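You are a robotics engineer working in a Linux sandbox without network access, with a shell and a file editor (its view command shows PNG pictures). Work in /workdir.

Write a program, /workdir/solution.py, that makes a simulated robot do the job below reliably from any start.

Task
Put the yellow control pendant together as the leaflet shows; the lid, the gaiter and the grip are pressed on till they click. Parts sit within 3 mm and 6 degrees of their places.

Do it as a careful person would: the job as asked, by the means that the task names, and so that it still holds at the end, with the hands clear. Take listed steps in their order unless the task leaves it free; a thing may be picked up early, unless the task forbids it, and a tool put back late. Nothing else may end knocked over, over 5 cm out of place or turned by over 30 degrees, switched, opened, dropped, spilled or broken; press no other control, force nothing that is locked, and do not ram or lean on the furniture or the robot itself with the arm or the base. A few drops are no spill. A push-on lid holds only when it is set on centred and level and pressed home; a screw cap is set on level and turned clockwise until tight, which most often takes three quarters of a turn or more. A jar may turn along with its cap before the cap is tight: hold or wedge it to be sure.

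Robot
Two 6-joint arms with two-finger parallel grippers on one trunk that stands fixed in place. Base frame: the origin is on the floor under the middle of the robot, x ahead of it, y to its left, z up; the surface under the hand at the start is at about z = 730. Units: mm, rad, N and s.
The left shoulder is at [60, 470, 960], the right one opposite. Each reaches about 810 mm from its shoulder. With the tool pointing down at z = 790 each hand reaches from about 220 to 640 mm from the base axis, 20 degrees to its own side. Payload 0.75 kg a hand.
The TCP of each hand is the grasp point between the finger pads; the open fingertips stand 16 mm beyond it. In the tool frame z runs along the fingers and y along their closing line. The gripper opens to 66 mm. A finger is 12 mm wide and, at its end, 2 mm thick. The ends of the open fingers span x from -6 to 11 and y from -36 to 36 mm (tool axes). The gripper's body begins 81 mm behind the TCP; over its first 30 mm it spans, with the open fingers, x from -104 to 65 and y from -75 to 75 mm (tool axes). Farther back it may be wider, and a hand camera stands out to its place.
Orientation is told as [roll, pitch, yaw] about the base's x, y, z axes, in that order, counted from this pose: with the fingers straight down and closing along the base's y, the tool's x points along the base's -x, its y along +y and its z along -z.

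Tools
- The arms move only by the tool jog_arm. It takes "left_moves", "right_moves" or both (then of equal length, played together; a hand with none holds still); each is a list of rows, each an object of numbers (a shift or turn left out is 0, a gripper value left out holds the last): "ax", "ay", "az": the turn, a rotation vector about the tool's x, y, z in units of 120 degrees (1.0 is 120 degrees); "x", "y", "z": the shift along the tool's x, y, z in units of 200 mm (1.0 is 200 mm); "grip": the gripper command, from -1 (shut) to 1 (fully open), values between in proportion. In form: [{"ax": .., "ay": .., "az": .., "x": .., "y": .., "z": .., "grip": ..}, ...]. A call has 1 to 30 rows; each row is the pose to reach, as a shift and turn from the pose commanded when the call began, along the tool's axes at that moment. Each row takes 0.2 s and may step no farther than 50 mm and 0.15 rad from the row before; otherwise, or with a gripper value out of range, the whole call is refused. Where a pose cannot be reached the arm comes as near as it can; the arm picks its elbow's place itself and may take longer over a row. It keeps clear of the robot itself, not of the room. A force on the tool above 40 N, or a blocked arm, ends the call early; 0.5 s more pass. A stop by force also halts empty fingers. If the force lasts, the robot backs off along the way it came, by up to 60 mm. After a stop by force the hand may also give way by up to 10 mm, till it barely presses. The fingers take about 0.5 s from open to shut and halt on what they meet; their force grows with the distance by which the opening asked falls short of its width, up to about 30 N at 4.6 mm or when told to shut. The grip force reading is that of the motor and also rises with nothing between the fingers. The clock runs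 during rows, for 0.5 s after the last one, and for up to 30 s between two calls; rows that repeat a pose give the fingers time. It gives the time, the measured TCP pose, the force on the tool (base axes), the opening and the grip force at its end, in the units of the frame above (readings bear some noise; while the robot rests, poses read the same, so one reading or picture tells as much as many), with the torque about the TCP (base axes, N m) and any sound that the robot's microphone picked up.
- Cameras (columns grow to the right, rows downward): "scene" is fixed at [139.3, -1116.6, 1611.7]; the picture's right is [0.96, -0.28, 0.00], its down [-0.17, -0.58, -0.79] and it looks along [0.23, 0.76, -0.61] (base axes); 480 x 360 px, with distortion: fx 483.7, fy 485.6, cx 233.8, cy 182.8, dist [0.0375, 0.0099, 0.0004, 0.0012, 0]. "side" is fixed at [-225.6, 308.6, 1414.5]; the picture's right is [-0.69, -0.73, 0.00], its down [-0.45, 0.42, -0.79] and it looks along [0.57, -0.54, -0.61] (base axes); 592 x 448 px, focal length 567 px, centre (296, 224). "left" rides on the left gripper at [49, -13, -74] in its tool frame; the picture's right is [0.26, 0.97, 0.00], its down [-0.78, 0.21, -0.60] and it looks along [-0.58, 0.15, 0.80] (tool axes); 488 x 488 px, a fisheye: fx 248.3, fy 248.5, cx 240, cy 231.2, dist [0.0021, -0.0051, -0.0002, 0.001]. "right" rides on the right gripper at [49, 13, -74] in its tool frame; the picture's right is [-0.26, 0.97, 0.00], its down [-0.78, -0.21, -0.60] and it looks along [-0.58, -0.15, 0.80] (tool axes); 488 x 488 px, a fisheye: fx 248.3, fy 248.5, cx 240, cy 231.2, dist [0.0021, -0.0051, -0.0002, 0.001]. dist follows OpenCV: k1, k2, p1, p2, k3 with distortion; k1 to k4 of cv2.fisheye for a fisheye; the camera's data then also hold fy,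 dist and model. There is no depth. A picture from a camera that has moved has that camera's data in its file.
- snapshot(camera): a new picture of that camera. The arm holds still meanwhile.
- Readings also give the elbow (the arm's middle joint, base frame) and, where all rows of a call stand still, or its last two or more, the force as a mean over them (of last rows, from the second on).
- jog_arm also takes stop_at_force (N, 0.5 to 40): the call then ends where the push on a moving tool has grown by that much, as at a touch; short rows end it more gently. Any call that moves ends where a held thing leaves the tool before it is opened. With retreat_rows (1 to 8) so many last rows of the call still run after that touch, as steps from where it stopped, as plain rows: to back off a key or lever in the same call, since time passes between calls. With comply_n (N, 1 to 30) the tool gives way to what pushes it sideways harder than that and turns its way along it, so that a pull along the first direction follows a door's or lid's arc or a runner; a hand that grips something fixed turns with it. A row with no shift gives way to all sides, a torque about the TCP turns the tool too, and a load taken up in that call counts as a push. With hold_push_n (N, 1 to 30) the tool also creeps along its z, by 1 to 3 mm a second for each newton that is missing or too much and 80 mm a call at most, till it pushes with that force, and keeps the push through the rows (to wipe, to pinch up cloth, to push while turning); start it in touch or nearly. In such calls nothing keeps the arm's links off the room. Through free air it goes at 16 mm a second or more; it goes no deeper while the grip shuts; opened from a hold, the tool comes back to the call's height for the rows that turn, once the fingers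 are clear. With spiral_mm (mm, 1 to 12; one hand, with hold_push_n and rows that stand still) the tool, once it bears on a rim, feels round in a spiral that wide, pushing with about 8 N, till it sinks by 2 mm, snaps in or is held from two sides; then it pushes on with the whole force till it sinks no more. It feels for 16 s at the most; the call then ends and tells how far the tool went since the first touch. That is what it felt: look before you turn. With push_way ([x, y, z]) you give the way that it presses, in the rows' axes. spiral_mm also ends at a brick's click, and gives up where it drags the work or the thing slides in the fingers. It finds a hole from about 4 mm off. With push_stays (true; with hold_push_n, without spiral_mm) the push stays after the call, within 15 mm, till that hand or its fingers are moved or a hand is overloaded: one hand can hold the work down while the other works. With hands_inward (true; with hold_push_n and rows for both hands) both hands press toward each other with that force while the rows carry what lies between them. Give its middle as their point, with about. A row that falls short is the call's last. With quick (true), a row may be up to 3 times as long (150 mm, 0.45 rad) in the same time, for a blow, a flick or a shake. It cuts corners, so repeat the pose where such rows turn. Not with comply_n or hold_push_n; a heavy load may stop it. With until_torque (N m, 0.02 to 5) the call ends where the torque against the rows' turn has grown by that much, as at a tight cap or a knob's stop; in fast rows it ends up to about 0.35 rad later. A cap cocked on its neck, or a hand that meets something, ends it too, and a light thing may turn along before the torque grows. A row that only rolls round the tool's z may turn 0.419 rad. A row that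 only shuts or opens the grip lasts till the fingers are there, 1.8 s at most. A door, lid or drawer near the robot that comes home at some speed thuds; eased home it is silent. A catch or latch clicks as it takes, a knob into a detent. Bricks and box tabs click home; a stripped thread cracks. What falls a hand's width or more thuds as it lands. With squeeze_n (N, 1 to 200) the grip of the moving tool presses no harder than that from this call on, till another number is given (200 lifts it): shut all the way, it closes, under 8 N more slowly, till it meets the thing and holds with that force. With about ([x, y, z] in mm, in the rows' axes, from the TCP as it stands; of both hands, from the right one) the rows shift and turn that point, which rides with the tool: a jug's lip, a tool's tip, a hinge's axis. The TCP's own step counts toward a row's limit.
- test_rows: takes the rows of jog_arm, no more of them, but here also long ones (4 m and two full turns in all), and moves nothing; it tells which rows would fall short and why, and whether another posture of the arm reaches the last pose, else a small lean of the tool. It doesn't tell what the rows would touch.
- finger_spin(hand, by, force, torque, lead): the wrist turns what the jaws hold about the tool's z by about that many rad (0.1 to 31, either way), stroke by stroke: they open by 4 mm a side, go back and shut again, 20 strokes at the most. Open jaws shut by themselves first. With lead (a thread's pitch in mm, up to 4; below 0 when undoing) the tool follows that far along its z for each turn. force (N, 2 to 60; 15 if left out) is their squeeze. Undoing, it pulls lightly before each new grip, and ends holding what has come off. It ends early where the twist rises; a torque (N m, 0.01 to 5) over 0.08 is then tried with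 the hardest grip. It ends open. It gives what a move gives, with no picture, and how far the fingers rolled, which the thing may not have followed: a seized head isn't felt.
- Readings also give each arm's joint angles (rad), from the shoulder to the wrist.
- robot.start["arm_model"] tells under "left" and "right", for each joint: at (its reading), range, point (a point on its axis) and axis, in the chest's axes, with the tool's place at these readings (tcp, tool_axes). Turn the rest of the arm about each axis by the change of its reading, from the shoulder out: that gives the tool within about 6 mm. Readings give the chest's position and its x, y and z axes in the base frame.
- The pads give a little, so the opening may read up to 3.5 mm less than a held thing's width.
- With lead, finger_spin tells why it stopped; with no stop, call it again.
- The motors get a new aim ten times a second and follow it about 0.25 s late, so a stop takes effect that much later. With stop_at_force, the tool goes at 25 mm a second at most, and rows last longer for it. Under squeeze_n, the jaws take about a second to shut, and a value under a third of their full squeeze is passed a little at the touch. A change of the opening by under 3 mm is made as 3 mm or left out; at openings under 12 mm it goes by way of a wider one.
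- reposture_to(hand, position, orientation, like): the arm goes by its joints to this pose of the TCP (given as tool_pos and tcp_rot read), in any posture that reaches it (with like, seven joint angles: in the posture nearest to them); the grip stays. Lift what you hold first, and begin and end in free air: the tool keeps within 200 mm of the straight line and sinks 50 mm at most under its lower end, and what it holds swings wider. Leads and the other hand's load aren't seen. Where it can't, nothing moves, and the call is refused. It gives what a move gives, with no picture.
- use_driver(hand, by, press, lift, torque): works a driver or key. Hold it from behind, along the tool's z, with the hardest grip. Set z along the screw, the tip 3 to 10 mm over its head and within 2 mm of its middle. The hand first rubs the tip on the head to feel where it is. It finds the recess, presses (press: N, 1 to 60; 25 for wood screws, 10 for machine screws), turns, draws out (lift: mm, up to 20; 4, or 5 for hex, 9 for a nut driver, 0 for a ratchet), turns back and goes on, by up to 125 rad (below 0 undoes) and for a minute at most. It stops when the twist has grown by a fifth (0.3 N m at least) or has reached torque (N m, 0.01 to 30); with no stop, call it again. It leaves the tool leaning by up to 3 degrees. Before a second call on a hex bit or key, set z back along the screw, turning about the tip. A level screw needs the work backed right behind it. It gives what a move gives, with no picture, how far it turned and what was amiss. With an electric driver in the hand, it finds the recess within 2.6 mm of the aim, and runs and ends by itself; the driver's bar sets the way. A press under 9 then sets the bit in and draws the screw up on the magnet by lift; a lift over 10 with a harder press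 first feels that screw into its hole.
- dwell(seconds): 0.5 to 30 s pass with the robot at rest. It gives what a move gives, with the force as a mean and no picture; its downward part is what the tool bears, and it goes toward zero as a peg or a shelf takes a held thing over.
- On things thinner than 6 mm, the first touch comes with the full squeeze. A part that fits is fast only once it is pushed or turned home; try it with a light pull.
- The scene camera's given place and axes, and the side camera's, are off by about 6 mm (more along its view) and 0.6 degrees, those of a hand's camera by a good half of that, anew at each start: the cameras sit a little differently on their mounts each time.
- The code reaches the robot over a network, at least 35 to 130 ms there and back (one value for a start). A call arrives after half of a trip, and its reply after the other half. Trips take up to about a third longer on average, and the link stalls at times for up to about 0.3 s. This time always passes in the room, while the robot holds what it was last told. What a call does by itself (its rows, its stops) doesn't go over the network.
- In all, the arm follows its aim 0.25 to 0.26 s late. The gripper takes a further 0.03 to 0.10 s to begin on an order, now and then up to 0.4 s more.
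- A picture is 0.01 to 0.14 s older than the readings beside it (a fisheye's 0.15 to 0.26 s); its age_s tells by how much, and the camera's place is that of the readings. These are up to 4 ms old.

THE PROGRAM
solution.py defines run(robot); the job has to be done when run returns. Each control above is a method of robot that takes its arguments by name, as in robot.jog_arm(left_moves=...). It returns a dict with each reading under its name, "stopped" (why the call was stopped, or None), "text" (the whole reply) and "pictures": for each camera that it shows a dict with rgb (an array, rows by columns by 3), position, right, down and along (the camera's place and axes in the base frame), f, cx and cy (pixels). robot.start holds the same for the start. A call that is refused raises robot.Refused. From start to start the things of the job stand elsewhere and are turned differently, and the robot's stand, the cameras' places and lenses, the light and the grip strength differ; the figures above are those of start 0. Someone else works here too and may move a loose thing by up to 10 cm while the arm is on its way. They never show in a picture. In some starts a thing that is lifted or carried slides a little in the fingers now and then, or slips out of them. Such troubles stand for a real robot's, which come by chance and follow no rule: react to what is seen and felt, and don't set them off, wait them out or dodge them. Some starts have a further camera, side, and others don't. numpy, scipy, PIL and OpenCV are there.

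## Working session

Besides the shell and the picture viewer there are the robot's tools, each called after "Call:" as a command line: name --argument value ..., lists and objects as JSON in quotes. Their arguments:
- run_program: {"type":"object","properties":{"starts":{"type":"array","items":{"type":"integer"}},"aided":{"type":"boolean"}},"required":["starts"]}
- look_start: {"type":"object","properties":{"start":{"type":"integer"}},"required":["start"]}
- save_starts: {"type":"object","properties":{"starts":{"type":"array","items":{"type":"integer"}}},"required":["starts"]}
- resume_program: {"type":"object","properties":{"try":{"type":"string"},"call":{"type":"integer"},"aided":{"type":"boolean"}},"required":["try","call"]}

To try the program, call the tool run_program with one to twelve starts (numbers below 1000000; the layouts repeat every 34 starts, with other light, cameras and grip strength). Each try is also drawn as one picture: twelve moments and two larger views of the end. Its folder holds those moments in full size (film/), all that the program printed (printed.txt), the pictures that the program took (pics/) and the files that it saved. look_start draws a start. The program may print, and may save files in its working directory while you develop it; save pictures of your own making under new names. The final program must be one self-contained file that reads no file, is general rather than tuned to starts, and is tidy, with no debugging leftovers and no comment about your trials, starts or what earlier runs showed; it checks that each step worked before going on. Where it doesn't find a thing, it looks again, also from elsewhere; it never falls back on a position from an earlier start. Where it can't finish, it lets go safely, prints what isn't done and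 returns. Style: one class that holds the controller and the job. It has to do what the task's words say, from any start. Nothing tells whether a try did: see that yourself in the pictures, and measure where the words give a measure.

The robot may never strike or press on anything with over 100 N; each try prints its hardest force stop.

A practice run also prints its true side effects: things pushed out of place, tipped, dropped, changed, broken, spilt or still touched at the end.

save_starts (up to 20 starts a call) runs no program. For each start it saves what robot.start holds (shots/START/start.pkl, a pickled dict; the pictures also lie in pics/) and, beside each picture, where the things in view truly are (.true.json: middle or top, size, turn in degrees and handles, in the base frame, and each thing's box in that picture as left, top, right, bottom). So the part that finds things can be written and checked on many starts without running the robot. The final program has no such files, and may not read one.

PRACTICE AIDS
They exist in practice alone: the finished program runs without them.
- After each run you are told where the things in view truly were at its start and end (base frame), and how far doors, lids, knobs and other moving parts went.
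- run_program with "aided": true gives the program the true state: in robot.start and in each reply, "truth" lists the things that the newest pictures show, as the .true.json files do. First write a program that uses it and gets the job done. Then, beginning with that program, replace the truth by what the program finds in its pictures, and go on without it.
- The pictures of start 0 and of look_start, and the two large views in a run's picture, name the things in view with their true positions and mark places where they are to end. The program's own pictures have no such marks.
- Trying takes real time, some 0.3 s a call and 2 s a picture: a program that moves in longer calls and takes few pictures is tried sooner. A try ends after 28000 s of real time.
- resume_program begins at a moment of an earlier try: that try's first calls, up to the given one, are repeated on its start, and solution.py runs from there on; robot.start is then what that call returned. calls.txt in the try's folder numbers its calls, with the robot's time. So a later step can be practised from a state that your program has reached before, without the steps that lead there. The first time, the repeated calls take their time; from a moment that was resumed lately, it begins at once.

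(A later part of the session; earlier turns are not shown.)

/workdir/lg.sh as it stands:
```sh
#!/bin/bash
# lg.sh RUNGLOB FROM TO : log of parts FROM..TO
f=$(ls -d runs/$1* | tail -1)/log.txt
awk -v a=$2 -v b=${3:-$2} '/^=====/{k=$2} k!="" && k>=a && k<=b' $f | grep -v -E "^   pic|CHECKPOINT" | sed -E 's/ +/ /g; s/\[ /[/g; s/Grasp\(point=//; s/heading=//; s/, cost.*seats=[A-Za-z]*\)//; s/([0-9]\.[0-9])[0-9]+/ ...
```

Call:
run_program --starts '[321,355,325,334,312,359,368,306,307,308,309,310]' --aided true

```text
start 321: the program ran to its end; ended at 983 s after 604 calls; force stops 0; side effects: none; picture: runs/054_start321/film.png
truly, at the start (base frame, mm): pendant case middle [372.0, -198.0, 754.0], turned -90.0 degrees; slot grommet middle [332.0, -490.0, 739.0], turned -131.0 degrees; damper ring middle [499.0, -419.0, 736.0], turned 19.0 degrees; slot grommet middle [387.0, -375.0, 739.0], turned 78.0 degrees; damper ring middle [226.0, -371.0, 736.0], turned -149.0 degrees; joystick board middle [372.0, 131.0, 777.0], turned 72.0 degrees; rubber keypad middle [355.0, -435.0, 744.0], turned 146.0 degrees; lid gasket middle [435.0, 53.0, 744.0], turned -96.0 degrees; clamp collar middle [256.0, -271.0, 734.0], turned -78.0 degrees; pendant lid middle [214.0, 33.0, 738.0], turned -78.0 degrees; stick gaiter middle [473.0, -236.0, 747.0], turned 159.0 degrees; stick grip middle [233.0, -185.0, 743.0], turned 165.0 degrees; wooden board rest middle [397.0, 57.0, 736.0], turned -96.0 degrees; pendant leaflet middle [642.0, -231.0, 863.0], turned -87.0 degrees
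truly, at the end (base frame, mm): pendant case middle [372.0, -198.0, 754.0], turned -90.0 degrees; slot grommet middle [372.0, -108.0, 765.0], turned -90.0 degrees; damper ring middle [372.0, -136.0, 752.0], turned 83.0 degrees; slot grommet middle [373.0, -288.0, 765.0], turned 90.0 degrees; damper ring middle [373.0, -260.0, 752.0], turned 54.0 degrees; joystick board middle [373.0, -198.0, 795.0], turned -90.0 degrees; rubber keypad middle [373.0, -173.0, 774.0], turned 91.0 degrees; lid gasket middle [372.0, -199.0, 776.0], turned 91.0 degrees; clamp collar middle [373.0, -234.0, 791.0], turned -135.0 degrees; pendant lid middle [372.0, -198.0, 779.0], turned -89.0 degrees; stick gaiter middle [373.0, -233.0, 800.0], turned -147.0 degrees; stick grip middle [373.0, -233.0, 832.0], turned 165.0 degrees; wooden board rest middle [397.0, 56.0, 736.0], turned -96.0 degrees; pendant leaflet middle [642.0, -231.0, 863.0], turned -87.0 degrees
The pendant is put together. cpu 93

start 355: the program ran to its end; ended at 1061 s after 609 calls; force stops 0; side effects: none; picture: runs/054_start355/film.png
truly, at the start (base frame, mm): pendant case middle [372.0, -198.0, 754.0], turned -90.0 degrees; slot grommet middle [332.0, -490.0, 739.0], turned -131.0 degrees; damper ring middle [499.0, -418.0, 736.0], turned 19.0 degrees; slot grommet middle [387.0, -375.0, 739.0], turned 78.0 degrees; damper ring middle [226.0, -371.0, 736.0], turned -149.0 degrees; joystick board middle [372.0, 131.0, 777.0], turned 72.0 degrees; rubber keypad middle [355.0, -435.0, 744.0], turned 146.0 degrees; lid gasket middle [435.0, 53.0, 744.0], turned -96.0 degrees; clamp collar middle [256.0, -271.0, 734.0], turned -78.0 degrees; pendant lid middle [214.0, 33.0, 738.0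], turned -78.0 degrees; stick gaiter middle [473.0, -236.0, 747.0], turned 159.0 degrees; stick grip middle [233.0, -184.0, 743.0], turned 165.0 degrees; wooden board rest middle [397.0, 57.0, 736.0], turned -96.0 degrees; pendant leaflet middle [642.0, -231.0, 863.0], turned -87.0 degrees
truly, at the end (base frame, mm): pendant case middle [372.0, -198.0, 754.0], turned -90.0 degrees; slot grommet middle [371.0, -108.0, 765.0], turned 90.0 degrees; damper ring middle [372.0, -136.0, 752.0], turned 72.0 degrees; slot grommet middle [373.0, -288.0, 765.0], turned 90.0 degrees; damper ring middle [373.0, -260.0, 752.0], turned 34.0 degrees; joystick board middle [372.0, -198.0, 795.0], turned -90.0 degrees; rubber keypad middle [373.0, -173.0, 774.0], turned 90.0 degrees; lid gasket middle [372.0, -198.0, 776.0], turned 90.0 degrees; clamp collar middle [372.0, -233.0, 791.0], turned 14.0 degrees; pendant lid middle [372.0, -198.0, 779.0], turned -90.0 degrees; stick gaiter middle [373.0, -233.0, 800.0], turned 125.0 degrees; stick grip middle [372.0, -233.0, 832.0], turned 165.0 degrees; wooden board rest middle [396.0, 55.0, 736.0], turned -96.0 degrees; pendant leaflet middle [642.0, -231.0, 863.0], turned -87.0 degrees
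The pendant is put together. cpu 106

start 325: the program ran to its end; ended at 1510 s after 804 calls; force stops 0; side effects: none; picture: runs/054_start325/film.png
truly, at the start (base frame, mm): pendant case middle [413.0, -110.0, 754.0], turned 117.0 degrees; slot grommet middle [277.0, -243.0, 739.0], turned 79.0 degrees; damper ring middle [459.0, -266.0, 736.0], turned 157.0 degrees; slot grommet middle [226.0, -153.0, 739.0], turned -12.0 degrees; damper ring middle [262.0, -299.0, 736.0], turned -157.0 degrees; joystick board middle [382.0, 147.0, 779.0], turned -82.0 degrees; rubber keypad middle [344.0, -315.0, 744.0], turned -170.0 degrees; lid gasket middle [464.0, 159.0, 744.0], turned -82.0 degrees; clamp collar middle [196.0, -58.0, 734.0], turned 42.0 degrees; pendant lid middle [233.0, 174.0, 738.0], turned -117.0 degrees; stick gaiter middle [354.0, -446.0, 747.0], turned 170.0 degrees; stick grip middle [217.0, -329.0, 743.0], turned 78.0 degrees; wooden board rest middle [427.0, 153.0, 736.0], turned -82.0 degrees; pendant leaflet middle [634.0, -87.0, 863.0], turned -88.0 degrees
truly, at the end (base frame, mm): pendant case middle [413.0, -110.0, 754.0], turned 117.0 degrees; slot grommet middle [453.0, -190.0, 765.0], turned 117.0 degrees; damper ring middle [441.0, -166.0, 752.0], turned -101.0 degrees; slot grommet middle [372.0, -30.0, 765.0], turned 116.0 degrees; damper ring middle [385.0, -55.0, 752.0], turned 79.0 degrees; joystick board middle [413.0, -110.0, 795.0], turned 117.0 degrees; rubber keypad middle [424.0, -132.0, 774.0], turned -63.0 degrees; lid gasket middle [413.0, -110.0, 776.0], turned 117.0 degrees; clamp collar middle [398.0, -79.0, 791.0], turned -141.0 degrees; pendant lid middle [413.0, -110.0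, 779.0], turned 117.0 degrees; stick gaiter middle [397.0, -79.0, 800.0], turned -54.0 degrees; stick grip middle [397.0, -79.0, 832.0], turned -77.0 degrees; wooden board rest middle [427.0, 154.0, 736.0], turned -82.0 degrees; pendant leaflet middle [634.0, -87.0, 863.0], turned -88.0 degrees
truly, parts that move: stapler arm turns from 0 (shut) to 9 (open) degrees: -0 at the start, -0 to -0 on the way, -0 at the end
[683.6] the gasket slipped out of the fingers
[739.2] the gasket does not sit well in the fingers
[750.4] the gasket slipped out of the fingers
[808.3] the gasket slipped out of the fingers
[858.1] the fingers got no good hold of the gasket
[899.4] the fingers got no good hold of the gasket
[1183.3] the lid slipped out of the fingers
The pendant is put together. cpu 236

start 334: the program ran to its end; ended at 954 s after 574 calls; force stops 0; side effects: none; picture: runs/054_start334/film.png
truly, at the start (base frame, mm): pendant case middle [370.0, -210.0, 754.0], turned -90.0 degrees; slot grommet middle [289.0, -158.0, 739.0], turned 173.0 degrees; damper ring middle [271.0, -541.0, 736.0], turned -173.0 degrees; slot grommet middle [286.0, -211.0, 739.0], turned 93.0 degrees; damper ring middle [378.0, -434.0, 736.0], turned 173.0 degrees; joystick board middle [338.0, 10.0, 779.0], turned 106.0 degrees; rubber keypad middle [449.0, -390.0, 744.0], turned 128.0 degrees; lid gasket middle [437.0, 47.0, 744.0], turned -83.0 degrees; clamp collar middle [215.0, -227.0, 734.0], turned -44.0 degrees; pendant lid middle [227.0, 16.0, 738.0], turned -103.0 degrees; stick gaiter middle [288.0, -403.0, 747.0], turned -95.0 degrees; stick grip middle [288.0, -275.0, 743.0], turned -69.0 degrees; wooden board rest middle [399.0, 42.0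, 736.0], turned -83.0 degrees; pendant leaflet middle [633.0, -165.0, 863.0], turned -84.0 degrees
truly, at the end (base frame, mm): pendant case middle [433.0, -176.0, 754.0], turned -99.0 degrees; slot grommet middle [418.0, -265.0, 765.0], turned 80.0 degrees; damper ring middle [444.0, -115.0, 752.0], turned 133.0 degrees; slot grommet middle [448.0, -87.0, 765.0], turned -100.0 degrees; damper ring middle [423.0, -237.0, 752.0], turned 137.0 degrees; joystick board middle [433.0, -176.0, 795.0], turned -100.0 degrees; rubber keypad middle [437.0, -151.0, 774.0], turned -99.0 degrees; lid gasket middle [433.0, -176.0, 776.0], turned 81.0 degrees; clamp collar middle [427.0, -211.0, 791.0], turned 105.0 degrees; pendant lid middle [433.0, -176.0, 779.0], turned -100.0 degrees; stick gaiter middle [428.0, -211.0, 800.0], turned -121.0 degrees; stick grip middle [427.0, -210.0, 832.0], turned 58.0 degrees; wooden board rest middle [398.0, 41.0, 736.0], turned -83.0 degrees; pendant leaflet middle [633.0, -165.0, 863.0], turned -84.0 degrees
The pendant is put together. cpu 90

start 312: the program ran to its end; ended at 934 s after 556 calls; force stops 0; side effects: none; picture: runs/054_start312/film.png
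truly, at the start (base frame, mm): pendant case middle [431.0, -195.0, 754.0], turned 85.0 degrees; slot grommet middle [250.0, -368.0, 739.0], turned 121.0 degrees; damper ring middle [400.0, -361.0, 736.0], turned -55.0 degrees; slot grommet middle [222.0, -207.0, 739.0], turned 16.0 degrees; damper ring middle [265.0, -162.0, 736.0], turned 91.0 degrees; joystick board middle [357.0, 89.0, 779.0], turned -103.0 degrees; rubber keypad middle [461.0, -394.0, 744.0], turned 45.0 degrees; lid gasket middle [438.0, 70.0, 744.0], turned -103.0 degrees; clamp collar middle [203.0, -116.0, 734.0], turned 163.0 degrees; pendant lid middle [273.0, 95.0, 738.0], turned 91.0 degrees; stick gaiter middle [324.0, -142.0, 747.0], turned 133.0 degrees; stick grip middle [237.0, -318.0, 743.0], turned -26.0 degrees; wooden board rest middle [401.0, 79.0, 736.0], turned -103.0 degrees; pendant leaflet middle [660.0, -205.0, 863.0], turned -76.0 degrees
truly, at the end (base frame, mm): pendant case middle [431.0, -195.0, 754.0], turned 85.0 degrees; slot grommet middle [423.0, -285.0, 765.0], turned 85.0 degrees; damper ring middle [437.0, -133.0, 752.0], turned 32.0 degrees; slot grommet middle [439.0, -105.0, 765.0], turned 85.0 degrees; damper ring middle [426.0, -257.0, 752.0], turned 51.0 degrees; joystick board middle [431.0, -195.0, 795.0], turned 85.0 degrees; rubber keypad middle [429.0, -219.0, 774.0], turned 85.0 degrees; lid gasket middle [431.0, -195.0, 776.0], turned -95.0 degrees; clamp collar middle [434.0, -160.0, 791.0], turned 76.0 degrees; pendant lid middle [431.0, -195.0, 779.0], turned 85.0 degrees; stick gaiter middle [434.0, -160.0, 800.0], turned 39.0 degrees; stick grip middle [434.0, -160.0, 832.0], turned 146.0 degrees; wooden board rest middle [400.0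, 78.0, 736.0], turned -103.0 degrees; pendant leaflet middle [660.0, -205.0, 863.0], turned -76.0 degrees
truly, parts that move: stapler arm turns from 0 (shut) to 9 (open) degrees: -0 at the start, -0 to -0 on the way, -0 at the end
The pendant is put together. cpu 82

start 359: the program ran to its end; ended at 170 s after 86 calls; force stops 5, the hardest at 48 N; side effects: none; picture: runs/054_start359/film.png
truly, at the start (base frame, mm): pendant case middle [413.0, -110.0, 754.0], turned 117.0 degrees; slot grommet middle [277.0, -243.0, 739.0], turned 79.0 degrees; damper ring middle [459.0, -266.0, 736.0], turned 157.0 degrees; slot grommet middle [226.0, -153.0, 739.0], turned -12.0 degrees; damper ring middle [262.0, -299.0, 736.0], turned -157.0 degrees; joystick board middle [382.0, 147.0, 779.0], turned -82.0 degrees; rubber keypad middle [344.0, -315.0, 744.0], turned -170.0 degrees; lid gasket middle [464.0, 159.0, 744.0], turned -82.0 degrees; clamp collar middle [196.0, -58.0, 734.0], turned 42.0 degrees; pendant lid middle [233.0, 174.0, 738.0], turned -117.0 degrees; stick gaiter middle [354.0, -446.0, 747.0], turned 170.0 degrees; stick grip middle [217.0, -329.0, 743.0], turned 78.0 degrees; wooden board rest middle [427.0, 153.0, 736.0], turned -82.0 degrees; pendant leaflet middle [634.0, -87.0, 863.0], turned -88.0 degrees
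truly, at the end (base frame, mm): pendant case middle [346.0, -45.0, 754.0], turned 115.0 degrees; slot grommet middle [262.0, -30.0, 737.0], turned -154.0 degrees; damper ring middle [459.0, -266.0, 736.0], turned 157.0 degrees; slot grommet middle [226.0, -153.0, 739.0], turned -12.0 degrees; damper ring middle [262.0, -299.0, 736.0], turned -157.0 degrees; joystick board middle [382.0, 147.0, 779.0], turned -82.0 degrees; rubber keypad middle [344.0, -315.0, 744.0], turned -170.0 degrees; lid gasket middle [464.0, 159.0, 744.0], turned -82.0 degrees; clamp collar middle [196.0, -58.0, 734.0], turned 42.0 degrees; pendant lid middle [233.0, 174.0, 738.0], turned -117.0 degrees; stick gaiter middle [354.0, -446.0, 747.0], turned 170.0 degrees; stick grip middle [217.0, -329.0, 743.0], turned 78.0 degrees; wooden board rest middle [427.0, 153.0, 736.0], turned -82.0 degrees; pendant leaflet middle [634.0, -87.0, 863.0], turned -88.0 degrees
truly, parts that move: stapler arm turns from 0 (shut) to 9 (open) degrees: -0 at the start, -0 to -0 on the way, -0 at the end
[124.6] the case is not where it was
[135.1] the right arm was stopped on its way
[143.2] the right arm was stopped on its way
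[150.0] the right arm was stopped on its way
[157.1] the right arm was stopped on its way
Stopped: the case is not where it was, the right arm was stopped on its way. Not fitted: slot gromme
While withdrawing: the right arm was stopped on its way. cpu 26

start 368: the program ran to its end; ended at 1327 s after 732 calls; force stops 0; side effects: none; picture: runs/054_start368/film.png
truly, at the start (base frame, mm): pendant case middle [370.0, -210.0, 754.0], turned -90.0 degrees; slot grommet middle [289.0, -158.0, 739.0], turned 173.0 degrees; damper ring middle [271.0, -541.0, 736.0], turned -173.0 degrees; slot grommet middle [286.0, -211.0, 739.0], turned 93.0 degrees; damper ring middle [378.0, -434.0, 736.0], turned 173.0 degrees; joystick board middle [338.0, 10.0, 779.0], turned 106.0 degrees; rubber keypad middle [449.0, -390.0, 744.0], turned 128.0 degrees; lid gasket middle [437.0, 47.0, 744.0], turned -83.0 degrees; clamp collar middle [215.0, -227.0, 734.0], turned -44.0 degrees; pendant lid middle [227.0, 16.0, 738.0], turned -103.0 degrees; stick gaiter middle [288.0, -403.0, 747.0], turned -95.0 degrees; stick grip middle [288.0, -275.0, 743.0], turned -69.0 degrees; wooden board rest middle [399.0, 42.0, 736.0], turned -83.0 degrees; pendant leaflet middle [633.0, -165.0, 863.0], turned -84.0 degrees
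truly, at the end (base frame, mm): pendant case middle [370.0, -210.0, 754.0], turned -90.0 degrees; slot grommet middle [370.0, -300.0, 765.0], turned -90.0 degrees; slot grommet middle [370.0, -120.0, 765.0], turned -90.0 degrees; joystick board middle [370.0, -210.0, 795.0], turned -90.0 degrees; rubber keypad middle [370.0, -184.0, 774.0], turned -90.0 degrees; lid gasket middle [370.0, -210.0, 776.0], turned 90.0 degrees; clamp collar middle [369.0, -245.0, 791.0], turned 27.0 degrees; pendant lid middle [370.0, -210.0, 779.0], turned -90.0 degrees; stick gaiter middle [370.0, -245.0, 800.0], turned -168.0 degrees; stick grip middle [370.0, -245.0, 832.0], turned 42.0 degrees; wooden board rest middle [399.0, 42.0, 736.0], turned -83.0 degrees; pendant leaflet middle [633.0, -165.0, 863.0], turned -84.0 degrees
[763.2] the keypad does not go into its seat
The pendant is put together. cpu 123

start 306: the program ran to its end; ended at 1021 s after 599 calls; force stops 0; side effects: none; picture: runs/054_start306/film.png
truly, at the start (base frame, mm): pendant case middle [457.0, -210.0, 754.0], turned -91.0 degrees; slot grommet middle [482.0, -45.0, 739.0], turned 117.0 degrees; damper ring middle [422.0, -397.0, 736.0], turned 44.0 degrees; slot grommet middle [324.0, -331.0, 739.0], turned -62.0 degrees; damper ring middle [335.0, -393.0, 736.0], turned 25.0 degrees; joystick board middle [613.0, 96.0, 771.0], turned -99.0 degrees; rubber keypad middle [557.0, -278.0, 744.0], turned 163.0 degrees; lid gasket middle [545.0, 58.0, 744.0], turned -93.0 degrees; clamp collar middle [305.0, -183.0, 734.0], turned -87.0 degrees; pendant lid middle [341.0, 84.0, 738.0], turned -71.0 degrees; stick gaiter middle [503.0, -376.0, 747.0], turned 86.0 degrees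; stick grip middle [372.0, -192.0, 743.0], turned 31.0 degrees; wooden board rest middle [507.0, 60.0, 736.0], turned -93.0 degrees; pendant leaflet middle [746.0, -259.0, 863.0], turned -82.0 degrees
truly, at the end (base frame, mm): pendant case middle [456.0, -210.0, 754.0], turned -91.0 degrees; slot grommet middle [458.0, -120.0, 765.0], turned 89.0 degrees; damper ring middle [457.0, -148.0, 752.0], turned 148.0 degrees; slot grommet middle [454.0, -299.0, 765.0], turned -92.0 degrees; damper ring middle [454.0, -272.0, 752.0], turned 96.0 degrees; joystick board middle [456.0, -210.0, 795.0], turned -92.0 degrees; rubber keypad middle [457.0, -185.0, 774.0], turned -92.0 degrees; lid gasket middle [456.0, -210.0, 776.0], turned -92.0 degrees; clamp collar middle [455.0, -244.0, 791.0], turned 168.0 degrees; pendant lid middle [456.0, -210.0, 779.0], turned -92.0 degrees; stick gaiter middle [455.0, -245.0, 800.0], turned -142.0 degrees; stick grip middle [455.0, -245.0, 832.0], turned -70.0 degrees; wooden board rest middle [506.0, 62.0, 736.0], turned -93.0 degrees; pendant leaflet middle [746.0, -259.0, 863.0], turned -82.0 degrees
truly, parts that move: stapler arm turns from 0 (shut) to 9 (open) degrees: -0 at the start, -0 to -0 on the way, -0 at the end
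The pendant is put together. cpu 112

start 307: the program ran to its end; ended at 1062 s after 625 calls; force stops 0; side effects: none; picture: runs/054_start307/film.png
truly, at the start (base frame, mm): pendant case middle [422.0, -137.0, 754.0], turned -88.0 degrees; slot grommet middle [538.0, -35.0, 739.0], turned -10.0 degrees; damper ring middle [467.0, -326.0, 736.0], turned 80.0 degrees; slot grommet middle [344.0, -366.0, 739.0], turned -177.0 degrees; damper ring middle [546.0, -383.0, 736.0], turned -89.0 degrees; joystick board middle [383.0, 105.0, 778.0], turned 113.0 degrees; rubber keypad middle [472.0, -463.0, 744.0], turned 76.0 degrees; lid gasket middle [509.0, 106.0, 744.0], turned -82.0 degrees; clamp collar middle [322.0, -99.0, 734.0], turned 81.0 degrees; pendant lid middle [230.0, 62.0, 738.0], turned -91.0 degrees; stick gaiter middle [526.0, -201.0, 747.0], turned -99.0 degrees; stick grip middle [247.0, -153.0, 743.0], turned 177.0 degrees; wooden board rest middle [471.0, 101.0, 736.0], turned -82.0 degrees; pendant leaflet middle [668.0, -138.0, 863.0], turned -90.0 degrees
truly, at the end (base frame, mm): pendant case middle [422.0, -137.0, 754.0], turned -88.0 degrees; slot grommet middle [425.0, -227.0, 765.0], turned 92.0 degrees; slot grommet middle [419.0, -48.0, 765.0], turned -87.0 degrees; joystick board middle [422.0, -137.0, 795.0], turned -88.0 degrees; rubber keypad middle [422.0, -112.0, 774.0], turned -88.0 degrees; lid gasket middle [423.0, -138.0, 776.0], turned 92.0 degrees; clamp collar middle [423.0, -172.0, 791.0], turned 55.0 degrees; pendant lid middle [422.0, -137.0, 779.0], turned -88.0 degrees; stick gaiter middle [423.0, -172.0, 800.0], turned -95.0 degrees; stick grip middle [423.0, -172.0, 832.0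], turned 165.0 degrees; wooden board rest middle [471.0, 101.0, 736.0], turned -82.0 degrees; pendant leaflet middle [668.0, -138.0, 863.0], turned -90.0 degrees
The pendant is put together. cpu 103

start 308: the program ran to its end; ended at 1245 s after 686 calls; force stops 0; side effects: none; picture: runs/054_start308/film.png
truly, at the start (base frame, mm): pendant case middle [520.0, -110.0, 754.0], turned -90.0 degrees; slot grommet middle [612.0, -73.0, 739.0], turned -49.0 degrees; damper ring middle [651.0, -321.0, 736.0], turned -82.0 degrees; slot grommet middle [359.0, -303.0, 739.0], turned -10.0 degrees; damper ring middle [670.0, -241.0, 736.0], turned 45.0 degrees; joystick board middle [497.0, 220.0, 778.0], turned 75.0 degrees; rubber keypad middle [540.0, -267.0, 744.0], turned 120.0 degrees; lid gasket middle [570.0, 138.0, 744.0], turned -108.0 degrees; clamp collar middle [361.0, -60.0, 734.0], turned 62.0 degrees; pendant lid middle [330.0, 95.0, 738.0], turned -92.0 degrees; stick gaiter middle [499.0, -431.0, 747.0], turned 147.0 degrees; stick grip middle [569.0, -460.0, 743.0], turned 162.0 degrees; wooden board rest middle [533.0, 149.0, 736.0], turned -108.0 degrees; pendant leaflet middle [747.0, 7.0, 863.0], turned -88.0 degrees
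truly, at the end (base frame, mm): pendant case middle [520.0, -110.0, 754.0], turned -90.0 degrees; slot grommet middle [520.0, -20.0, 765.0], turned -90.0 degrees; damper ring middle [520.0, -48.0, 752.0], turned -53.0 degrees; slot grommet middle [520.0, -200.0, 765.0], turned -90.0 degrees; damper ring middle [520.0, -172.0, 752.0], turned 90.0 degrees; joystick board middle [520.0, -110.0, 795.0], turned -90.0 degrees; rubber keypad middle [520.0, -85.0, 774.0], turned 90.0 degrees; lid gasket middle [520.0, -110.0, 776.0], turned 90.0 degrees; clamp collar middle [519.0, -146.0, 791.0], turned -36.0 degrees; pendant lid middle [520.0, -110.0, 779.0], turned -90.0 degrees; stick gaiter middle [520.0, -145.0, 800.0], turned 149.0 degrees; stick grip middle [520.0, -145.0, 832.0], turned 75.0 degrees; wooden board rest middle [533.0, 149.0, 736.0], turned -107.0 degrees
[826.9] the lid slipped out of the fingers
The pendant is put together. cpu 117

start 309: the program ran to its end; ended at 1162 s after 660 calls; force stops 0; side effects: none; picture: runs/054_start309/film.png
truly, at the start (base frame, mm): pendant case middle [397.0, -133.0, 754.0], turned 79.0 degrees; slot grommet middle [232.0, -75.0, 739.0], turned 63.0 degrees; damper ring middle [543.0, -108.0, 736.0], turned -109.0 degrees; slot grommet middle [370.0, -303.0, 739.0], turned 173.0 degrees; damper ring middle [249.0, -380.0, 736.0], turned -106.0 degrees; joystick board middle [408.0, 211.0, 780.0], turned 90.0 degrees; rubber keypad middle [499.0, -441.0, 744.0], turned 5.0 degrees; lid gasket middle [477.0, 165.0, 744.0], turned -88.0 degrees; clamp collar middle [273.0, -214.0, 734.0], turned -78.0 degrees; pendant lid middle [263.0, 131.0, 738.0], turned -69.0 degrees; stick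 gaiter middle [507.0, -233.0, 747.0], turned 98.0 degrees; stick grip middle [456.0, -361.0, 743.0], turned 155.0 degrees; wooden board rest middle [439.0, 163.0, 736.0], turned -88.0 degrees; pendant leaflet middle [708.0, -39.0, 863.0], turned -103.0 degrees
truly, at the end (base frame, mm): pendant case middle [397.0, -134.0, 754.0], turned 79.0 degrees; slot grommet middle [380.0, -222.0, 765.0], turned -101.0 degrees; damper ring middle [408.0, -72.0, 752.0], turned -91.0 degrees; slot grommet middle [414.0, -45.0, 765.0], turned 79.0 degrees; damper ring middle [385.0, -194.0, 752.0], turned -123.0 degrees; joystick board middle [397.0, -134.0, 795.0], turned 79.0 degrees; rubber keypad middle [393.0, -158.0, 774.0], turned 79.0 degrees; lid gasket middle [397.0, -134.0, 776.0], turned -101.0 degrees; clamp collar middle [402.0, -99.0, 791.0], turned -14.0 degrees; pendant lid middle [397.0, -134.0, 779.0], turned 79.0 degrees; stick gaiter middle [403.0, -99.0, 800.0], turned -145.0 degrees; stick grip middle [404.0, -99.0, 832.0], turned -122.0 degrees; wooden board rest middle [439.0, 164.0, 736.0], turned -88.0 degrees
[360.6] the damper ring slipped out of the fingers
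The pendant is put together. cpu 123

start 310: the program ran to its end; ended at 1070 s after 613 calls; force stops 0; side effects: none; picture: runs/054_start310/film.png
truly, at the start (base frame, mm): pendant case middle [449.0, -123.0, 754.0], turned 113.0 degrees; slot grommet middle [247.0, -259.0, 739.0], turned 48.0 degrees; damper ring middle [306.0, -55.0, 736.0], turned 170.0 degrees; slot grommet middle [409.0, -381.0, 739.0], turned 22.0 degrees; damper ring middle [509.0, -398.0, 736.0], turned -25.0 degrees; joystick board middle [476.0, 271.0, 773.0], turned -96.0 degrees; rubber keypad middle [397.0, -326.0, 744.0], turned -170.0 degrees; lid gasket middle [508.0, 151.0, 744.0], turned -115.0 degrees; clamp collar middle [333.0, -407.0, 734.0], turned -60.0 degrees; pendant lid middle [267.0, 94.0, 738.0], turned -94.0 degrees; stick gaiter middle [530.0, -313.0, 747.0], turned 83.0 degrees; stick grip middle [310.0, -98.0, 743.0], turned 42.0 degrees; wooden board rest middle [473.0, 167.0, 736.0], turned -115.0 degrees; pendant leaflet middle [689.0, -212.0, 863.0], turned -86.0 degrees
truly, at the end (base frame, mm): pendant case middle [449.0, -123.0, 754.0], turned 113.0 degrees; slot grommet middle [413.0, -40.0, 765.0], turned -67.0 degrees; damper ring middle [424.0, -66.0, 752.0], turned -75.0 degrees; slot grommet middle [485.0, -206.0, 765.0], turned 113.0 degrees; damper ring middle [473.0, -180.0, 752.0], turned 75.0 degrees; joystick board middle [449.0, -123.0, 795.0], turned 113.0 degrees; rubber keypad middle [459.0, -145.0, 774.0], turned -67.0 degrees; lid gasket middle [449.0, -123.0, 776.0], turned -67.0 degrees; clamp collar middle [434.0, -91.0, 791.0], turned -77.0 degrees; pendant lid middle [449.0, -123.0, 779.0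], turned 113.0 degrees; stick gaiter middle [435.0, -91.0, 800.0], turned 68.0 degrees; stick grip middle [435.0, -90.0, 832.0], turned 134.0 degrees; wooden board rest middle [473.0, 167.0, 736.0], turned -115.0 degrees; pendant leaflet middle [689.0, -212.0, 863.0], turned -86.0 degrees
[739.4] the lid slipped out of the fingers
The pendant is put together. cpu 115
```

```bash
cd /workdir && cp -r src src_b054 && tail -60 runs/054_start359/log.txt | cut -c1-230; tail -22 runs/054_start359/calls.txt | cut -c1-220
```

```text
[81.1] travel right [ 263.51 -420.26  937.9 ] 1 30.0
   pic 20 call 45
[83.8] find leaflet 0.664 err [11. 17. -0.] yaw 0 tilt 0/0
[83.8] find lid 0.882 err [-3.  3.  0.] yaw -0 tilt 0/0
[83.8] find board rest 0.488 err [-7.  4. -0.] yaw -0 tilt 0/0
[83.8] find joystick board 0.497 err [-3.  2.  1.] yaw -0 tilt 0/0
[83.8] find gasket 0.874 err [-4.  4. -2.] yaw -0 tilt 0/0
[83.8] find gaiter 0.849 err [ 0.  1. -0.] yaw 3 tilt 0/0
[83.8] find grip 0.908 err [-1.  2.  0.] yaw -3 tilt 0/0
[83.8] find collar 0.568 err [-3.  2.  1.] yaw 3 tilt 0/0
[83.8] find keypad 0.484 err [-1. -2. -0.] yaw -0 tilt 0/0
[83.8] find slot grommet 0.878 err [-1.  4. -0.] yaw -0 tilt 0/0
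[83.8] find slot grommet 0.837 err [-1.  4. -0.] yaw 1 tilt 0/0
[83.8] find damper ring 0.771 err [-3.  2. -0.] yaw -7 tilt 0/0
[83.8] find damper ring 0.484 err [-3. -1. -0.] yaw 7 tilt 0/0
CHECKPOINT 0 call 45
===== 0 slot grommet cpu 21
[83.8] PLAN slot grommet right -0.358 (0, 0, 4.5) 15 0.00791 None
[83.8] travel right [ 278.41 -239.53  788.11] 1 30.0
   MOVED pendant case [413.0, -110.0, 754.0] 117.0 0 -> [358.0, -61.0, 754.0] 118.0 0
   pic 21 call 47
[103.1] locate slot grommet 0.879 0.879 [-3.08  0.38  1.24 -0.24 -0.13  4.92]
[118.5] at grasp [ 0.06 -0.64 -0.59] [ 0.2 -0.9  1.2]
[120.3] closed 13.5 16.6 [ 0.69  0.32 -1.09] [-1.01 -1.51  1.51]
   MOVED pendant case [358.0, -61.0, 754.0] 118.0 0 -> [342.0, -47.0, 754.0] 117.0 0
   pic 22 call 58
[121.8] load 0.942 True [-0.29 -0.65  0.67 15.33  0.59 11.5 ] 13.5
[121.8] travel right [ 452.37 -188.37  811.12] 2 30.0
   pic 23 call 60
[124.6] load 0.793 True [-0.02  0.03  0.04  0.46  0.57  0.12] 13.5
[124.6] locate case 0.0302 0.0302 [-1.83  0.06 -0.04 -0.21  0.23 29.87]
[124.6] TROUBLE the case is not where it was TRUE [-90.9 -31.3  34.2] yaw -1 tilt 1 at [452.0, -194.0, 799.0]
[124.6] travel right [282.73 -33.19 773.2 ] 2 30.0
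   pic 24 call 62
[129.1] load 0.25 False None 13.5
   STOP 65 stopped in row 8 (right hand): the force on the tool passed its limit at 44 N (the readings are from after the stop); the commanded pose is now the measured one
[135.1] TROUBLE the right arm was stopped on its way TRUE [127.9  43.5   0.2] yaw 63 tilt 1 at [286.0, -33.0, 765.0]
[135.1] travel right [282.73 -33.19 773.2 ] 1 20.8
   pic 25 call 67
[137.1] load 0.25 False None 13.5
   STOP 70 stopped in row 9 (right hand): the force on the tool passed its limit at 47 N (the readings are from after the stop); the commanded pose is now the measured one
[143.2] TROUBLE the right arm was stopped on its way TRUE [129.2  41.7   3.2] yaw 63 tilt 2 at [287.0, -31.0, 768.0]
[143.2] travel right [282.73 -33.19 773.2 ] 2 30.0
   pic 26 call 72
[145.1] load 0.25 False None 13.5
   STOP 75 stopped in row 3 (right hand): the force on the tool passed its limit at 46 N (the readings are from after the stop); the commanded pose is now the measured one
[150.0] TROUBLE the right arm was stopped on its way TRUE [127.9  41.3   5.2] yaw 63 tilt 2 at [288.0, -32.0, 770.0]
[150.0] travel right [282.73 -33.19 773.2 ] 2 30.0
[152.1] SHORT [ 7.77  4.05 17.42 -0.01  0.02 -0.01] [ 1.1   0.72  1.47  0.01  0.94 -0.47]
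   pic 27 call 78
[153.1] load 0.25 False None 13.5
   STOP 80 stopped in row 9 (right hand): the force on the tool passed its limit at 40 N (the readings are from after the stop); the commanded pose is now the measured one
[157.1] TROUBLE the right arm was stopped on its way TRUE [128.8  40.9   6.2] yaw 61 tilt 8 at [288.0, -31.0, 771.0]
Stopped: the case is not where it was, the right arm was stopped on its way. Not fitted: slot grommet, slot grommet, damper ring, damper ring, joystick board, keypad, gasket, lid, gaiter, collar, grip
[157.1] travel right [282.73 -33.19 773.2 ] 2 30.0
   pic 28 call 82
[159.0] load 0.25 False None 13.5
   STOP 85 stopped in row 8 (right hand): the force on the tool passed its limit at 48 N (the readings are from after the stop); the commanded pose is now the measured one
While withdrawing: the right arm was stopped on its way.
[164.8] travel right [ 330. -330.  950.] 1 30.0
65 135.1 s jog_arm
66 137.1 s jog_arm
67 137.2 s snapshot
68 138.5 s jog_arm
69 140.9 s jog_arm
70 143.2 s jog_arm
71 145.1 s jog_arm
72 145.2 s snapshot
73 146.4 s jog_arm
74 148.9 s jog_arm
75 150.0 s jog_arm
76 152.1 s jog_arm
77 153.1 s jog_arm
78 153.2 s snapshot
79 154.5 s jog_arm
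80 157.1 s jog_arm
81 159.0 s jog_arm
82 159.1 s snapshot
83 160.3 s jog_arm
84 162.8 s jog_arm
85 164.8 s jog_arm
86 170.3 s jog_arm
```

View /workdir/runs/054_start359/film.png

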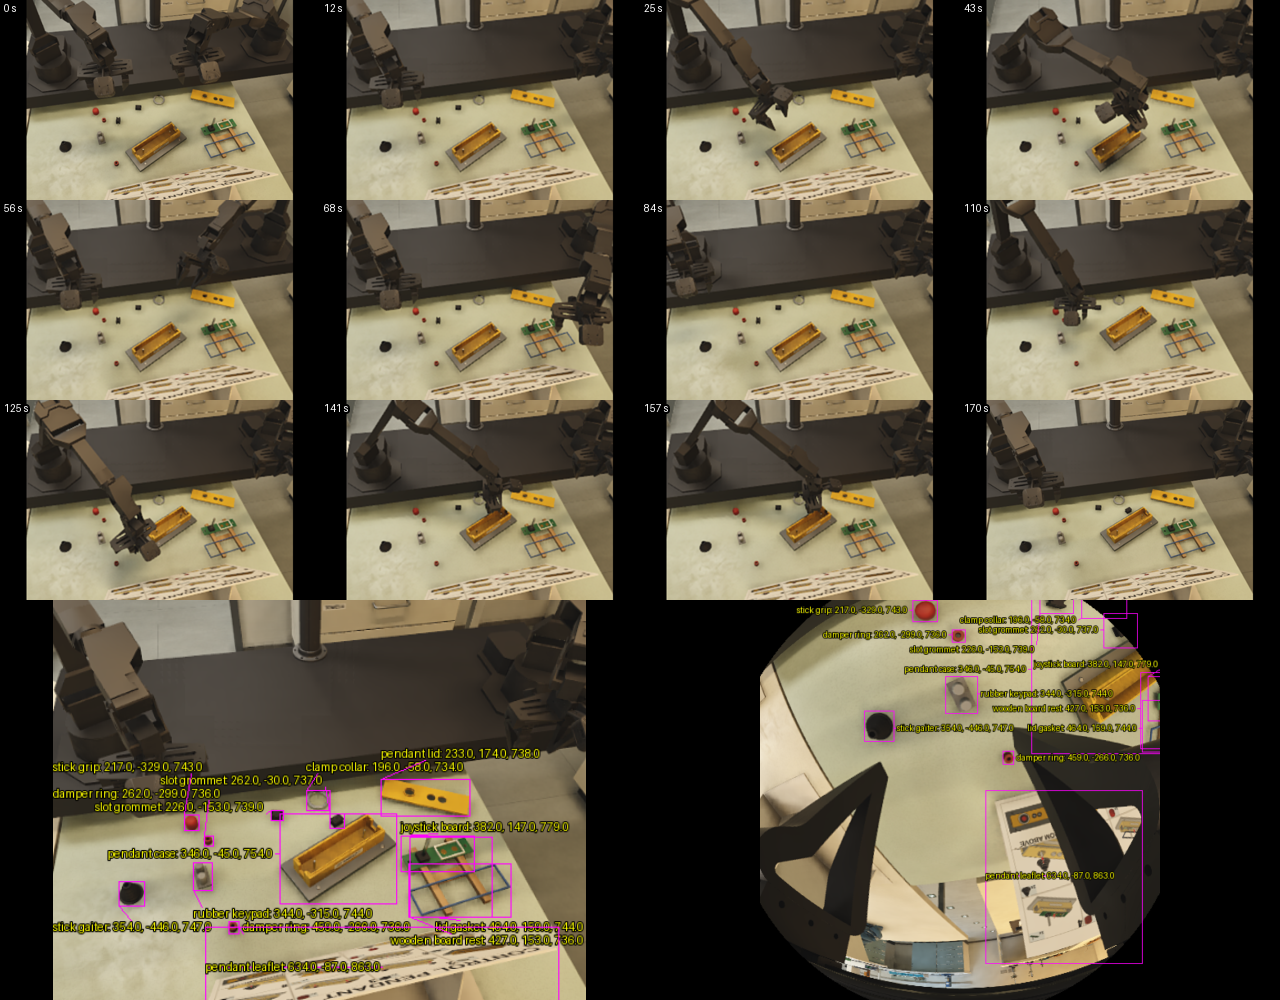

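```bash
cd /workdir && sed -n 262,282p src/f_ctl.py; ./lg.sh 054_start368 5 6 | cut -c1-200 | head -60
```

```text
                self.travel(arm, tool)
                return self.look(arm)
        return None

    def sweep(self, spots, roll):
        """Pictures of some places on the table, each taken by a free hand, the nearer one if it can."""
        pictures = []
        for x, y in spots:
            point = np.array([x, y, TABLE_HEIGHT])
            for arm in sorted(self.arms, key=lambda arm: norm(point - arm.shoulder)):
                picture = None if arm.load else self.view(arm, point, 290, roll=roll - bearing(arm.shoulder, point) / 2)
                if picture:
                    pictures.append(picture)
                    break
        return pictures

    def refit(self, thing, pictures, pose, spread=None, reaches=NEAR):
        """How well a thing's edges agree with pictures at best, near some pose, and the pose at which they do."""
        prior = information_in(pose, spread or thing.kind.spread, pose[:3, 3])
        pose, agreement, _ = fit_shape(pictures, thing.solids, pose, prior, self.surroundings(thing), reaches)
        return agreement, pose
===== 5 keypad cpu 54
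[507.5] PLAN keypad right -0.3 (12, 0, 15.5) 16 0.0 None
[507.5] travel right [442.8 -375.6 797.4] 3 30.0
[516.1] locate keypad 0.6 0.6 [0.2 -0.4 1.0 -0.1 -0.0 26.5]
[524.0] at grasp [-1.0 0.0 1.3] [-0.2 -0.1 1.9]
[525.0] at grasp [-0.9 0.2 -1.3] [0.2 0.4 0.7]
[526.8] closed 14.4 14.1 [-1.1 0.2 -1.9] [0.5 -0.3 1.7]
[528.2] load 0.6 True [1.0 -0.2 -3.8 22.5 -2.3 14.0] 14.4
[528.2] travel right [370.7 -196.1 872.9] 2 27.3
[537.3] load 0.3 False [-0.1 0.1 0.1 -0.3 6.0 -5.8] 14.4
[537.3] locate case 0.6 0.6 [0.2 -0.0 0.1 2.0 1.9 -3.0]
[546.7] load 0.3 True [-1.3 1.5 5.6 21.2 -48.6 -5.2] 14.4
[546.7] locate case 0.6 0.6 [0.3 0.4 0.1 -2.9 -0.8 0.1]
[552.9] lined up [-0.1 -0.0 7.4] [4.3 7.4 -6.4]
[553.9] step 1.1 [-0.3 -0.3 6.6 ] [-0.8 -0.2 1.5] 14.4 [9.8 2.2 4.1]
[554.9] step 1.1 [-0.6 -0.1 6.5] [-0.5 -0.3 4.1] 14.4 [8.7 5.2 -2.7]
[554.9] load 0.2 False None 14.4
[554.9] glance 0.6 [0.1 0.2 0.3 0.3 0.1 0.6]
[561.7] wiggle 1 [-1.6 0.6 5.0] [0. -0.5 5. ] 14.4
 MOVED joystick board [370.0, -210.0, 795.0] -90.0 1 -> [365.0, -209.0, 796.0] -90.0 7
[561.7] load 0.3 False [-0.1 0.1 0.4 -0.3 9.4 -7.8] 14.4
[561.7] glance 0.7 [-0.1 -0.3 -0.2 1.3 -2.7 -0.0]
[568.6] wiggle 2 [-0.8 0.4 4.8] [-1.3 0. 1.8] 14.4
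[569.6] step 0 [-0.1 0.5 4.8] [-0.6 0.2 1.5] 14.4 [8.0 4.4 -2.1]
[570.6] step 1.1 [0.9 0.6 4.2 ] [-0.7 1.2 -0.6] 14.4 [5.9 9.4 -4.0]
[571.6] step 0 [0.9 0.5 3.9 ] [0.7 0.7 -0.2] 14.4 [5.9 9.4 -4.0]
[572.6] step 0 [0.3 -0.1 3.6] [0.6 0.9 0.3] 14.4 [9.9 6.5 -0.1]
[573.6] step 1.1 [0.3 -0.1 3.4] [0.4 -0.3 3.2] 14.4 [9.8 6.4 0.8]
 MOVED joystick board [365.0, -209.0, 796.0] -90.0 7 -> [369.0, -210.0, 795.0] -90.0 0
[573.6] load 0.4 False [0.0 -0.1 0.1 -0.5 5.5 -5.7] 14.4
[573.6] glance 0.6 [1.0 0.1 0.0 -0.0 2.0 -1.6]
[580.2] wiggle 3 [-0.0 0.7 2.6] [1.7 -0.3 0.3] 14.4
[581.2] step 1.1 [0.0 0.9 2.6] [0.5 0.1 2.9] 14.4 [18.7 6.6 3.2]
[582.2] step 1.1 [0.0 0.9 2.5] [0.9 -0.7 5.2] 14.4 [18.7 6.6 3.2]
[582.2] load 0.7 True [-0.1 0.0 0.2 -0.3 2.4 -0.5] 14.4
[582.2] glance 0.6 [-0.3 -0.1 -0.1 -1.3 0.6 -0.0]
[588.7] wiggle 4 [0.3 0.9 2.6] [-0.4 0.3 5.5] 14.4
[588.7] load 0.7 True [0.3 0.1 0.3 0.2 -7.9 2.0] 14.4
[588.7] glance 0.6 [0.0 0.0 0.0 0.1 -1.0 0.4]
[595.3] wiggle 5 [0.0 0.2 2.8] [-0.1 -0.2 5.2] 14.4
[595.3] load 0.7 True [-0.4 0.0 0.2 -0.6 7.7 -5.2] 14.4
[595.3] glance 0.6 [-0.0 -0.1 0. -1.7 1.2 -0.0]
[601.8] wiggle 6 [0.3 0.6 2.8] [0.3 0.3 8.2] 14.4
[601.8] load 0.7 True [0.3 -0.0 0.1 -0.4 -9.4 6.3] 14.4
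[601.8] glance 0.6 [0.2 -0.1 0.0 0.4 0.1 -0.2]
[608.3] wiggle 7 [0.3 0.6 2.5] [1. 1.2 6.5] 14.4
[608.3] load 0.7 True [-0.0 -0.0 0.3 -0.7 -0.3 -1.5 ] 14.4
[608.3] glance 0.5 [-0.0 -0.0 0.0 1.2 -0.2 0.6]
[614.9] wiggle 8 [0.2 0.4 2.7] [-1.7 1.7 5.7] 14.4
[614.9] load 0.7 True [-0.0 0.0 0.2 0.7 0.2 4.3] 14.4
[614.9] glance 0.6 [0.0 0.0 0.0 -0.5 -0.3 0.1]
[619.6] load 0.4 False [0.2 0.3 -0.2 0.9 -0.8 -5.2] 14.4
[619.6] locate case 0.6 0.6 [-0.5 0.2 0.1 -1.0 1.4 -0.0]
[625.7] lined up [0.3 0.2 8.3] [1.2 0.8 -0.3]
[626.6] down 6 [0.4 0.3 5.2] [-0.6 -1. 0.7] 14.4
[627.6] step 1.1 [0.0 0.2 3.7] [0.7 0. 3. ] 14.4 [0.7 1.1 1.2]
[628.6] step 1.1 [0.1 0.3 3.7 ] [0.2 -0.9 4.2] 14.4 [0.6 3.1 1.3]
[628.6] load 0.7 True [0.1 0.0 -0.1 0.0 -12.4 -2.6] 14.4
[628.6] glance 0.6 [0.4 -0.0 -0.0 2.1 -1.0 -0.4]
[635.2] wiggle 1 [0.4 1.0 3.4] [0.1 0.5 6. ] 14.4
```

```bash
cd /workdir && ./lg.sh 054_start325 6 7 | grep -E "PLAN|TROUBLE|SLIP|closed|load|BAD|MOVED|squash|examine|WIDTH|aside|travel" | cut -c1-190 | head -90
```

```text
[590.5] travel right [256.9 -44.8 935.7] 1 30.0
[600.4] PLAN gasket left 1.8 (0, 0, 0.5) 54 0.3 (array([271. , -23.0]), 0)
[600.4] travel right [330. -330. 950.] 1 30.0
[603.5] travel left [461.0 164.3 780.4] 1 30.0
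[621.9] closed 25.8 8.1 [2.3 -1.1 -4.0] [-1.7 1.2 1.0]
[623.2] load 0.9 True [0.0 0.0 -0.3 2.3 -4.4 2. ] 25.8
[623.2] travel left [270.9 -23.4 767.3] 5 30.0
[632.4] load 0.9 True [0.2 -0.0 0.0 2.8 -2.4 0.2] 25.8
[643.8] aside [-0.2 0.0 1.7] [-2.9 3.4 2. ]
[646.3] PLAN gasket right 0.6 (0, 0, 0.5) 54 0 None
[646.3] travel left [330. 300. 950.] 1 30.0
[654.3] travel right [270.8 -21.0 773.7 ] 1 30.0
 MOVED lid gasket [275.0, -23.0, 759.0] 90.0 1 -> [276.0, -22.0, 732.0] 90.0 0
[676.7] closed 25.8 8.8 [1.2 1.5 -2. ] [-0.5 -2.4 3.2]
[678.0] load 0.9 True [0.1 -0.0 1.2 -1.4 -4.2 -0.3] 25.8
[678.0] travel right [410.2 -106.6 860.7] 2 30.0
 WIDTH 388 right 25.8 -> 10.9 0.0 t 680.8
[680.8] SLIP gasket [411.4 -107.6 871.4]
[683.6] TROUBLE the gasket slipped out of the fingers TRUE [135.3 87.1 -17.6] yaw -27 tilt 1 at [274.0, -29.0, 758.0]
[683.6] travel right [438.6 -150.7 850.7] 1 30.0
 MOVED lid gasket [274.0, -29.0, 758.0] 90.0 1 -> [328.0, -77.0, 739.0] 114.0 167
[689.2] travel right [389.5 -74.2 854.8] 3 30.0
[695.3] travel right [399.4 -138.1 859.6] 1 22.8
[699.2] examine gasket 0.8 err [-0. -0. -1.] yaw 0 tilt 11/167
[699.2] PLAN gasket right 1.4 (70, 0, 0.5) 54 11.1 None
[699.2] travel right [297.0 -16.3 786.0] 2 30.0
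 WIDTH 404 right 65.5 -> 66.0 1.5 t 726.2
[730.2] squash [-0.0 -0. -0.0] 53.6
[731.2] squash [-0.0 -0. -0.0] 53.6
[732.1] squash [-0.2 -0.2 -0.0] 53.6
[733.0] squash [-0.2 -0.6 -0.1] 53.6
[734.0] squash [-0.5 -1.1 -0.1] 53.6
[734.9] squash [-1.1 -2.2 -0.2] 53.6
[735.9] squash [-1.3 -2.8 -0.1] 53.6
 WIDTH 414 right 53.6 -> 31.8 0.1 t 737.7
[737.7] squash [-1.3 -2.9 3.1] 31.8
[737.7] closed 31.8 0.1 [-1.8 -0.0 2.4] [1. 1. -0.6]
 WIDTH 415 right 31.8 -> 10.9 0.0 t 739.2
[739.2] load 0.2 False None 10.9
[739.2] TROUBLE the gasket does not sit well in the fingers TRUE [63.6 65.3 -35.6] yaw 7 tilt 168 at [326.0, -83.0, 740.0]
[739.2] travel right [288.7 -113.3 773.7] 5 30.0
 WIDTH 417 right 10.9 -> 0.0 6.8 t 747.5
[747.5] SLIP gasket [289.1 -110.6 893.7]
[750.4] TROUBLE the gasket slipped out of the fingers TRUE [63.6 65.3 -35.6] yaw 7 tilt 168 at [326.0, -83.0, 740.0]
[750.4] travel right [273.8 -131.5 935.7] 1 30.0
[753.8] travel right [351.4 -130.9 812. ] 1 30.0
[759.0] travel right [298.5 -51.7 819.6] 1 30.0
[764.9] travel right [319.1 -112.9 824.5] 1 30.0
[769.0] examine gasket 0.8 err [-0. -1. 1.] yaw 0 tilt 13/168
[769.0] PLAN gasket right 1.0 (0, 0, 0.5) 54 18.2 None
[769.0] travel right [322.6 -85.3 795.7] 1 30.0
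[801.1] closed 25.8 7.9 [0.1 1.3 -1.2] [-0.4 -1.5 0.7]
[802.4] load 0.9 True [0.5 -0.0 -2.2 3.5 -15.4 -3.7] 25.8
[802.4] travel right [412.3 -110.9 864.5] 2 23.8
 WIDTH 440 right 25.8 -> 10.4 0.1 t 805.4
[805.4] SLIP gasket [337.8 -87.2 891.9]
[808.3] TROUBLE the gasket slipped out of the fingers TRUE [61.8 66.2 -5.6] yaw 6 tilt 165 at [326.0, -85.0, 770.0]
[808.3] travel right [321.8 -107.6 935.7] 1 30.0
 MOVED lid gasket [326.0, -85.0, 770.0] 123.0 165 -> [350.0, -88.0, 763.0] 131.0 144
[810.9] travel right [373.1 -136.4 835.3] 1 30.0
[815.9] travel right [323.9 -54.8 843. ] 1 20.0
[821.4] travel right [341.6 -116.9 847.8] 1 23.8
[825.0] examine gasket 0.8 err [-1. -0. 1.] yaw 0 tilt 35/144
[825.0] PLAN gasket right 1.1 (35, 0, 0.5) 54 39.8 None
[825.0] travel right [361.6 -115.0 837.6] 2 30.0
[855.0] BAD GRASP 0
[858.1] TROUBLE the fingers got no good hold of the gasket TRUE [48.2 46.1 -12.6] yaw 14 tilt 144 at [350.0, -88.0, 763.0]
[858.1] PLAN gasket right 1.5 (0, 0, 0.5) 54 35.4 None
[858.1] travel right [339.8 -91.0 835.7] 2 30.0
 MOVED lid gasket [350.0, -88.0, 763.0] 131.0 144 -> [343.0, -101.0, 740.0] 119.0 167
[862.1] PLAN gasket right 2.2 (70, 0, 0.5) 54 11.9 None
[862.1] travel right [304.4 -37.2 790.3] 2 30.0
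[896.5] BAD GRASP 0
[899.4] TROUBLE the fingers got no good hold of the gasket TRUE [39.8 58.3 -35.6] yaw 2 tilt 167 at [343.0, -101.0, 740.0]
[899.4] travel right [267.9 -116.1 935.7] 1 30.0
[925.6] PLAN gasket right 2.6 (91.1, 0, 0.5) 3.8 2.3 (array([283. , -95.0]), 0)
[925.6] travel right [299.8 -20.4 786.0] 1 30.0
[928.7] PLAN gasket right 2.6 (91.1, 0, 0.5) 3.8 0.4 (array([283. , -95.0]), 0)
[928.7] travel right [279.6 -31.8 774.6] 1 30.0
[968.7] closed 2.9 10.9 [1.6 0.1 -1.3] [-0.4 -3.6 3.9]
[970.0] load 0.9 True [-0.2 -0.1 0.3 -16.7 3.5 -9.8] 2.9
[970.0] travel right [303.9 -183.9 770.2] 5 29.5
[978.6] load 0.9 True [-0.0 -0.1 -0.5 1.4 -2.4 0.8] 2.9
[985.5] aside [1.3 0.3 0.7] [-3.4 -5.6 9.3]
 WIDTH 502 right 11.6 -> 11.1 0.0 t 988.0
[988.0] PLAN gasket right 0.5 (0, 0, 0.5) 54 0 None
[988.0] travel right [284.2 -96.7 773.7 ] 1 30.0
[1018.4] closed 26.5 8 [-3.1 1.3 -1.9] [-2.6 -3.5 6.7]
 WIDTH 516 right 26.5 -> 25.8 8.2 t 1019.7
[1019.7] load 0.9 True [0.0 -0.0 1.0 -1.7 -1.5 -0.8] 25.8
```

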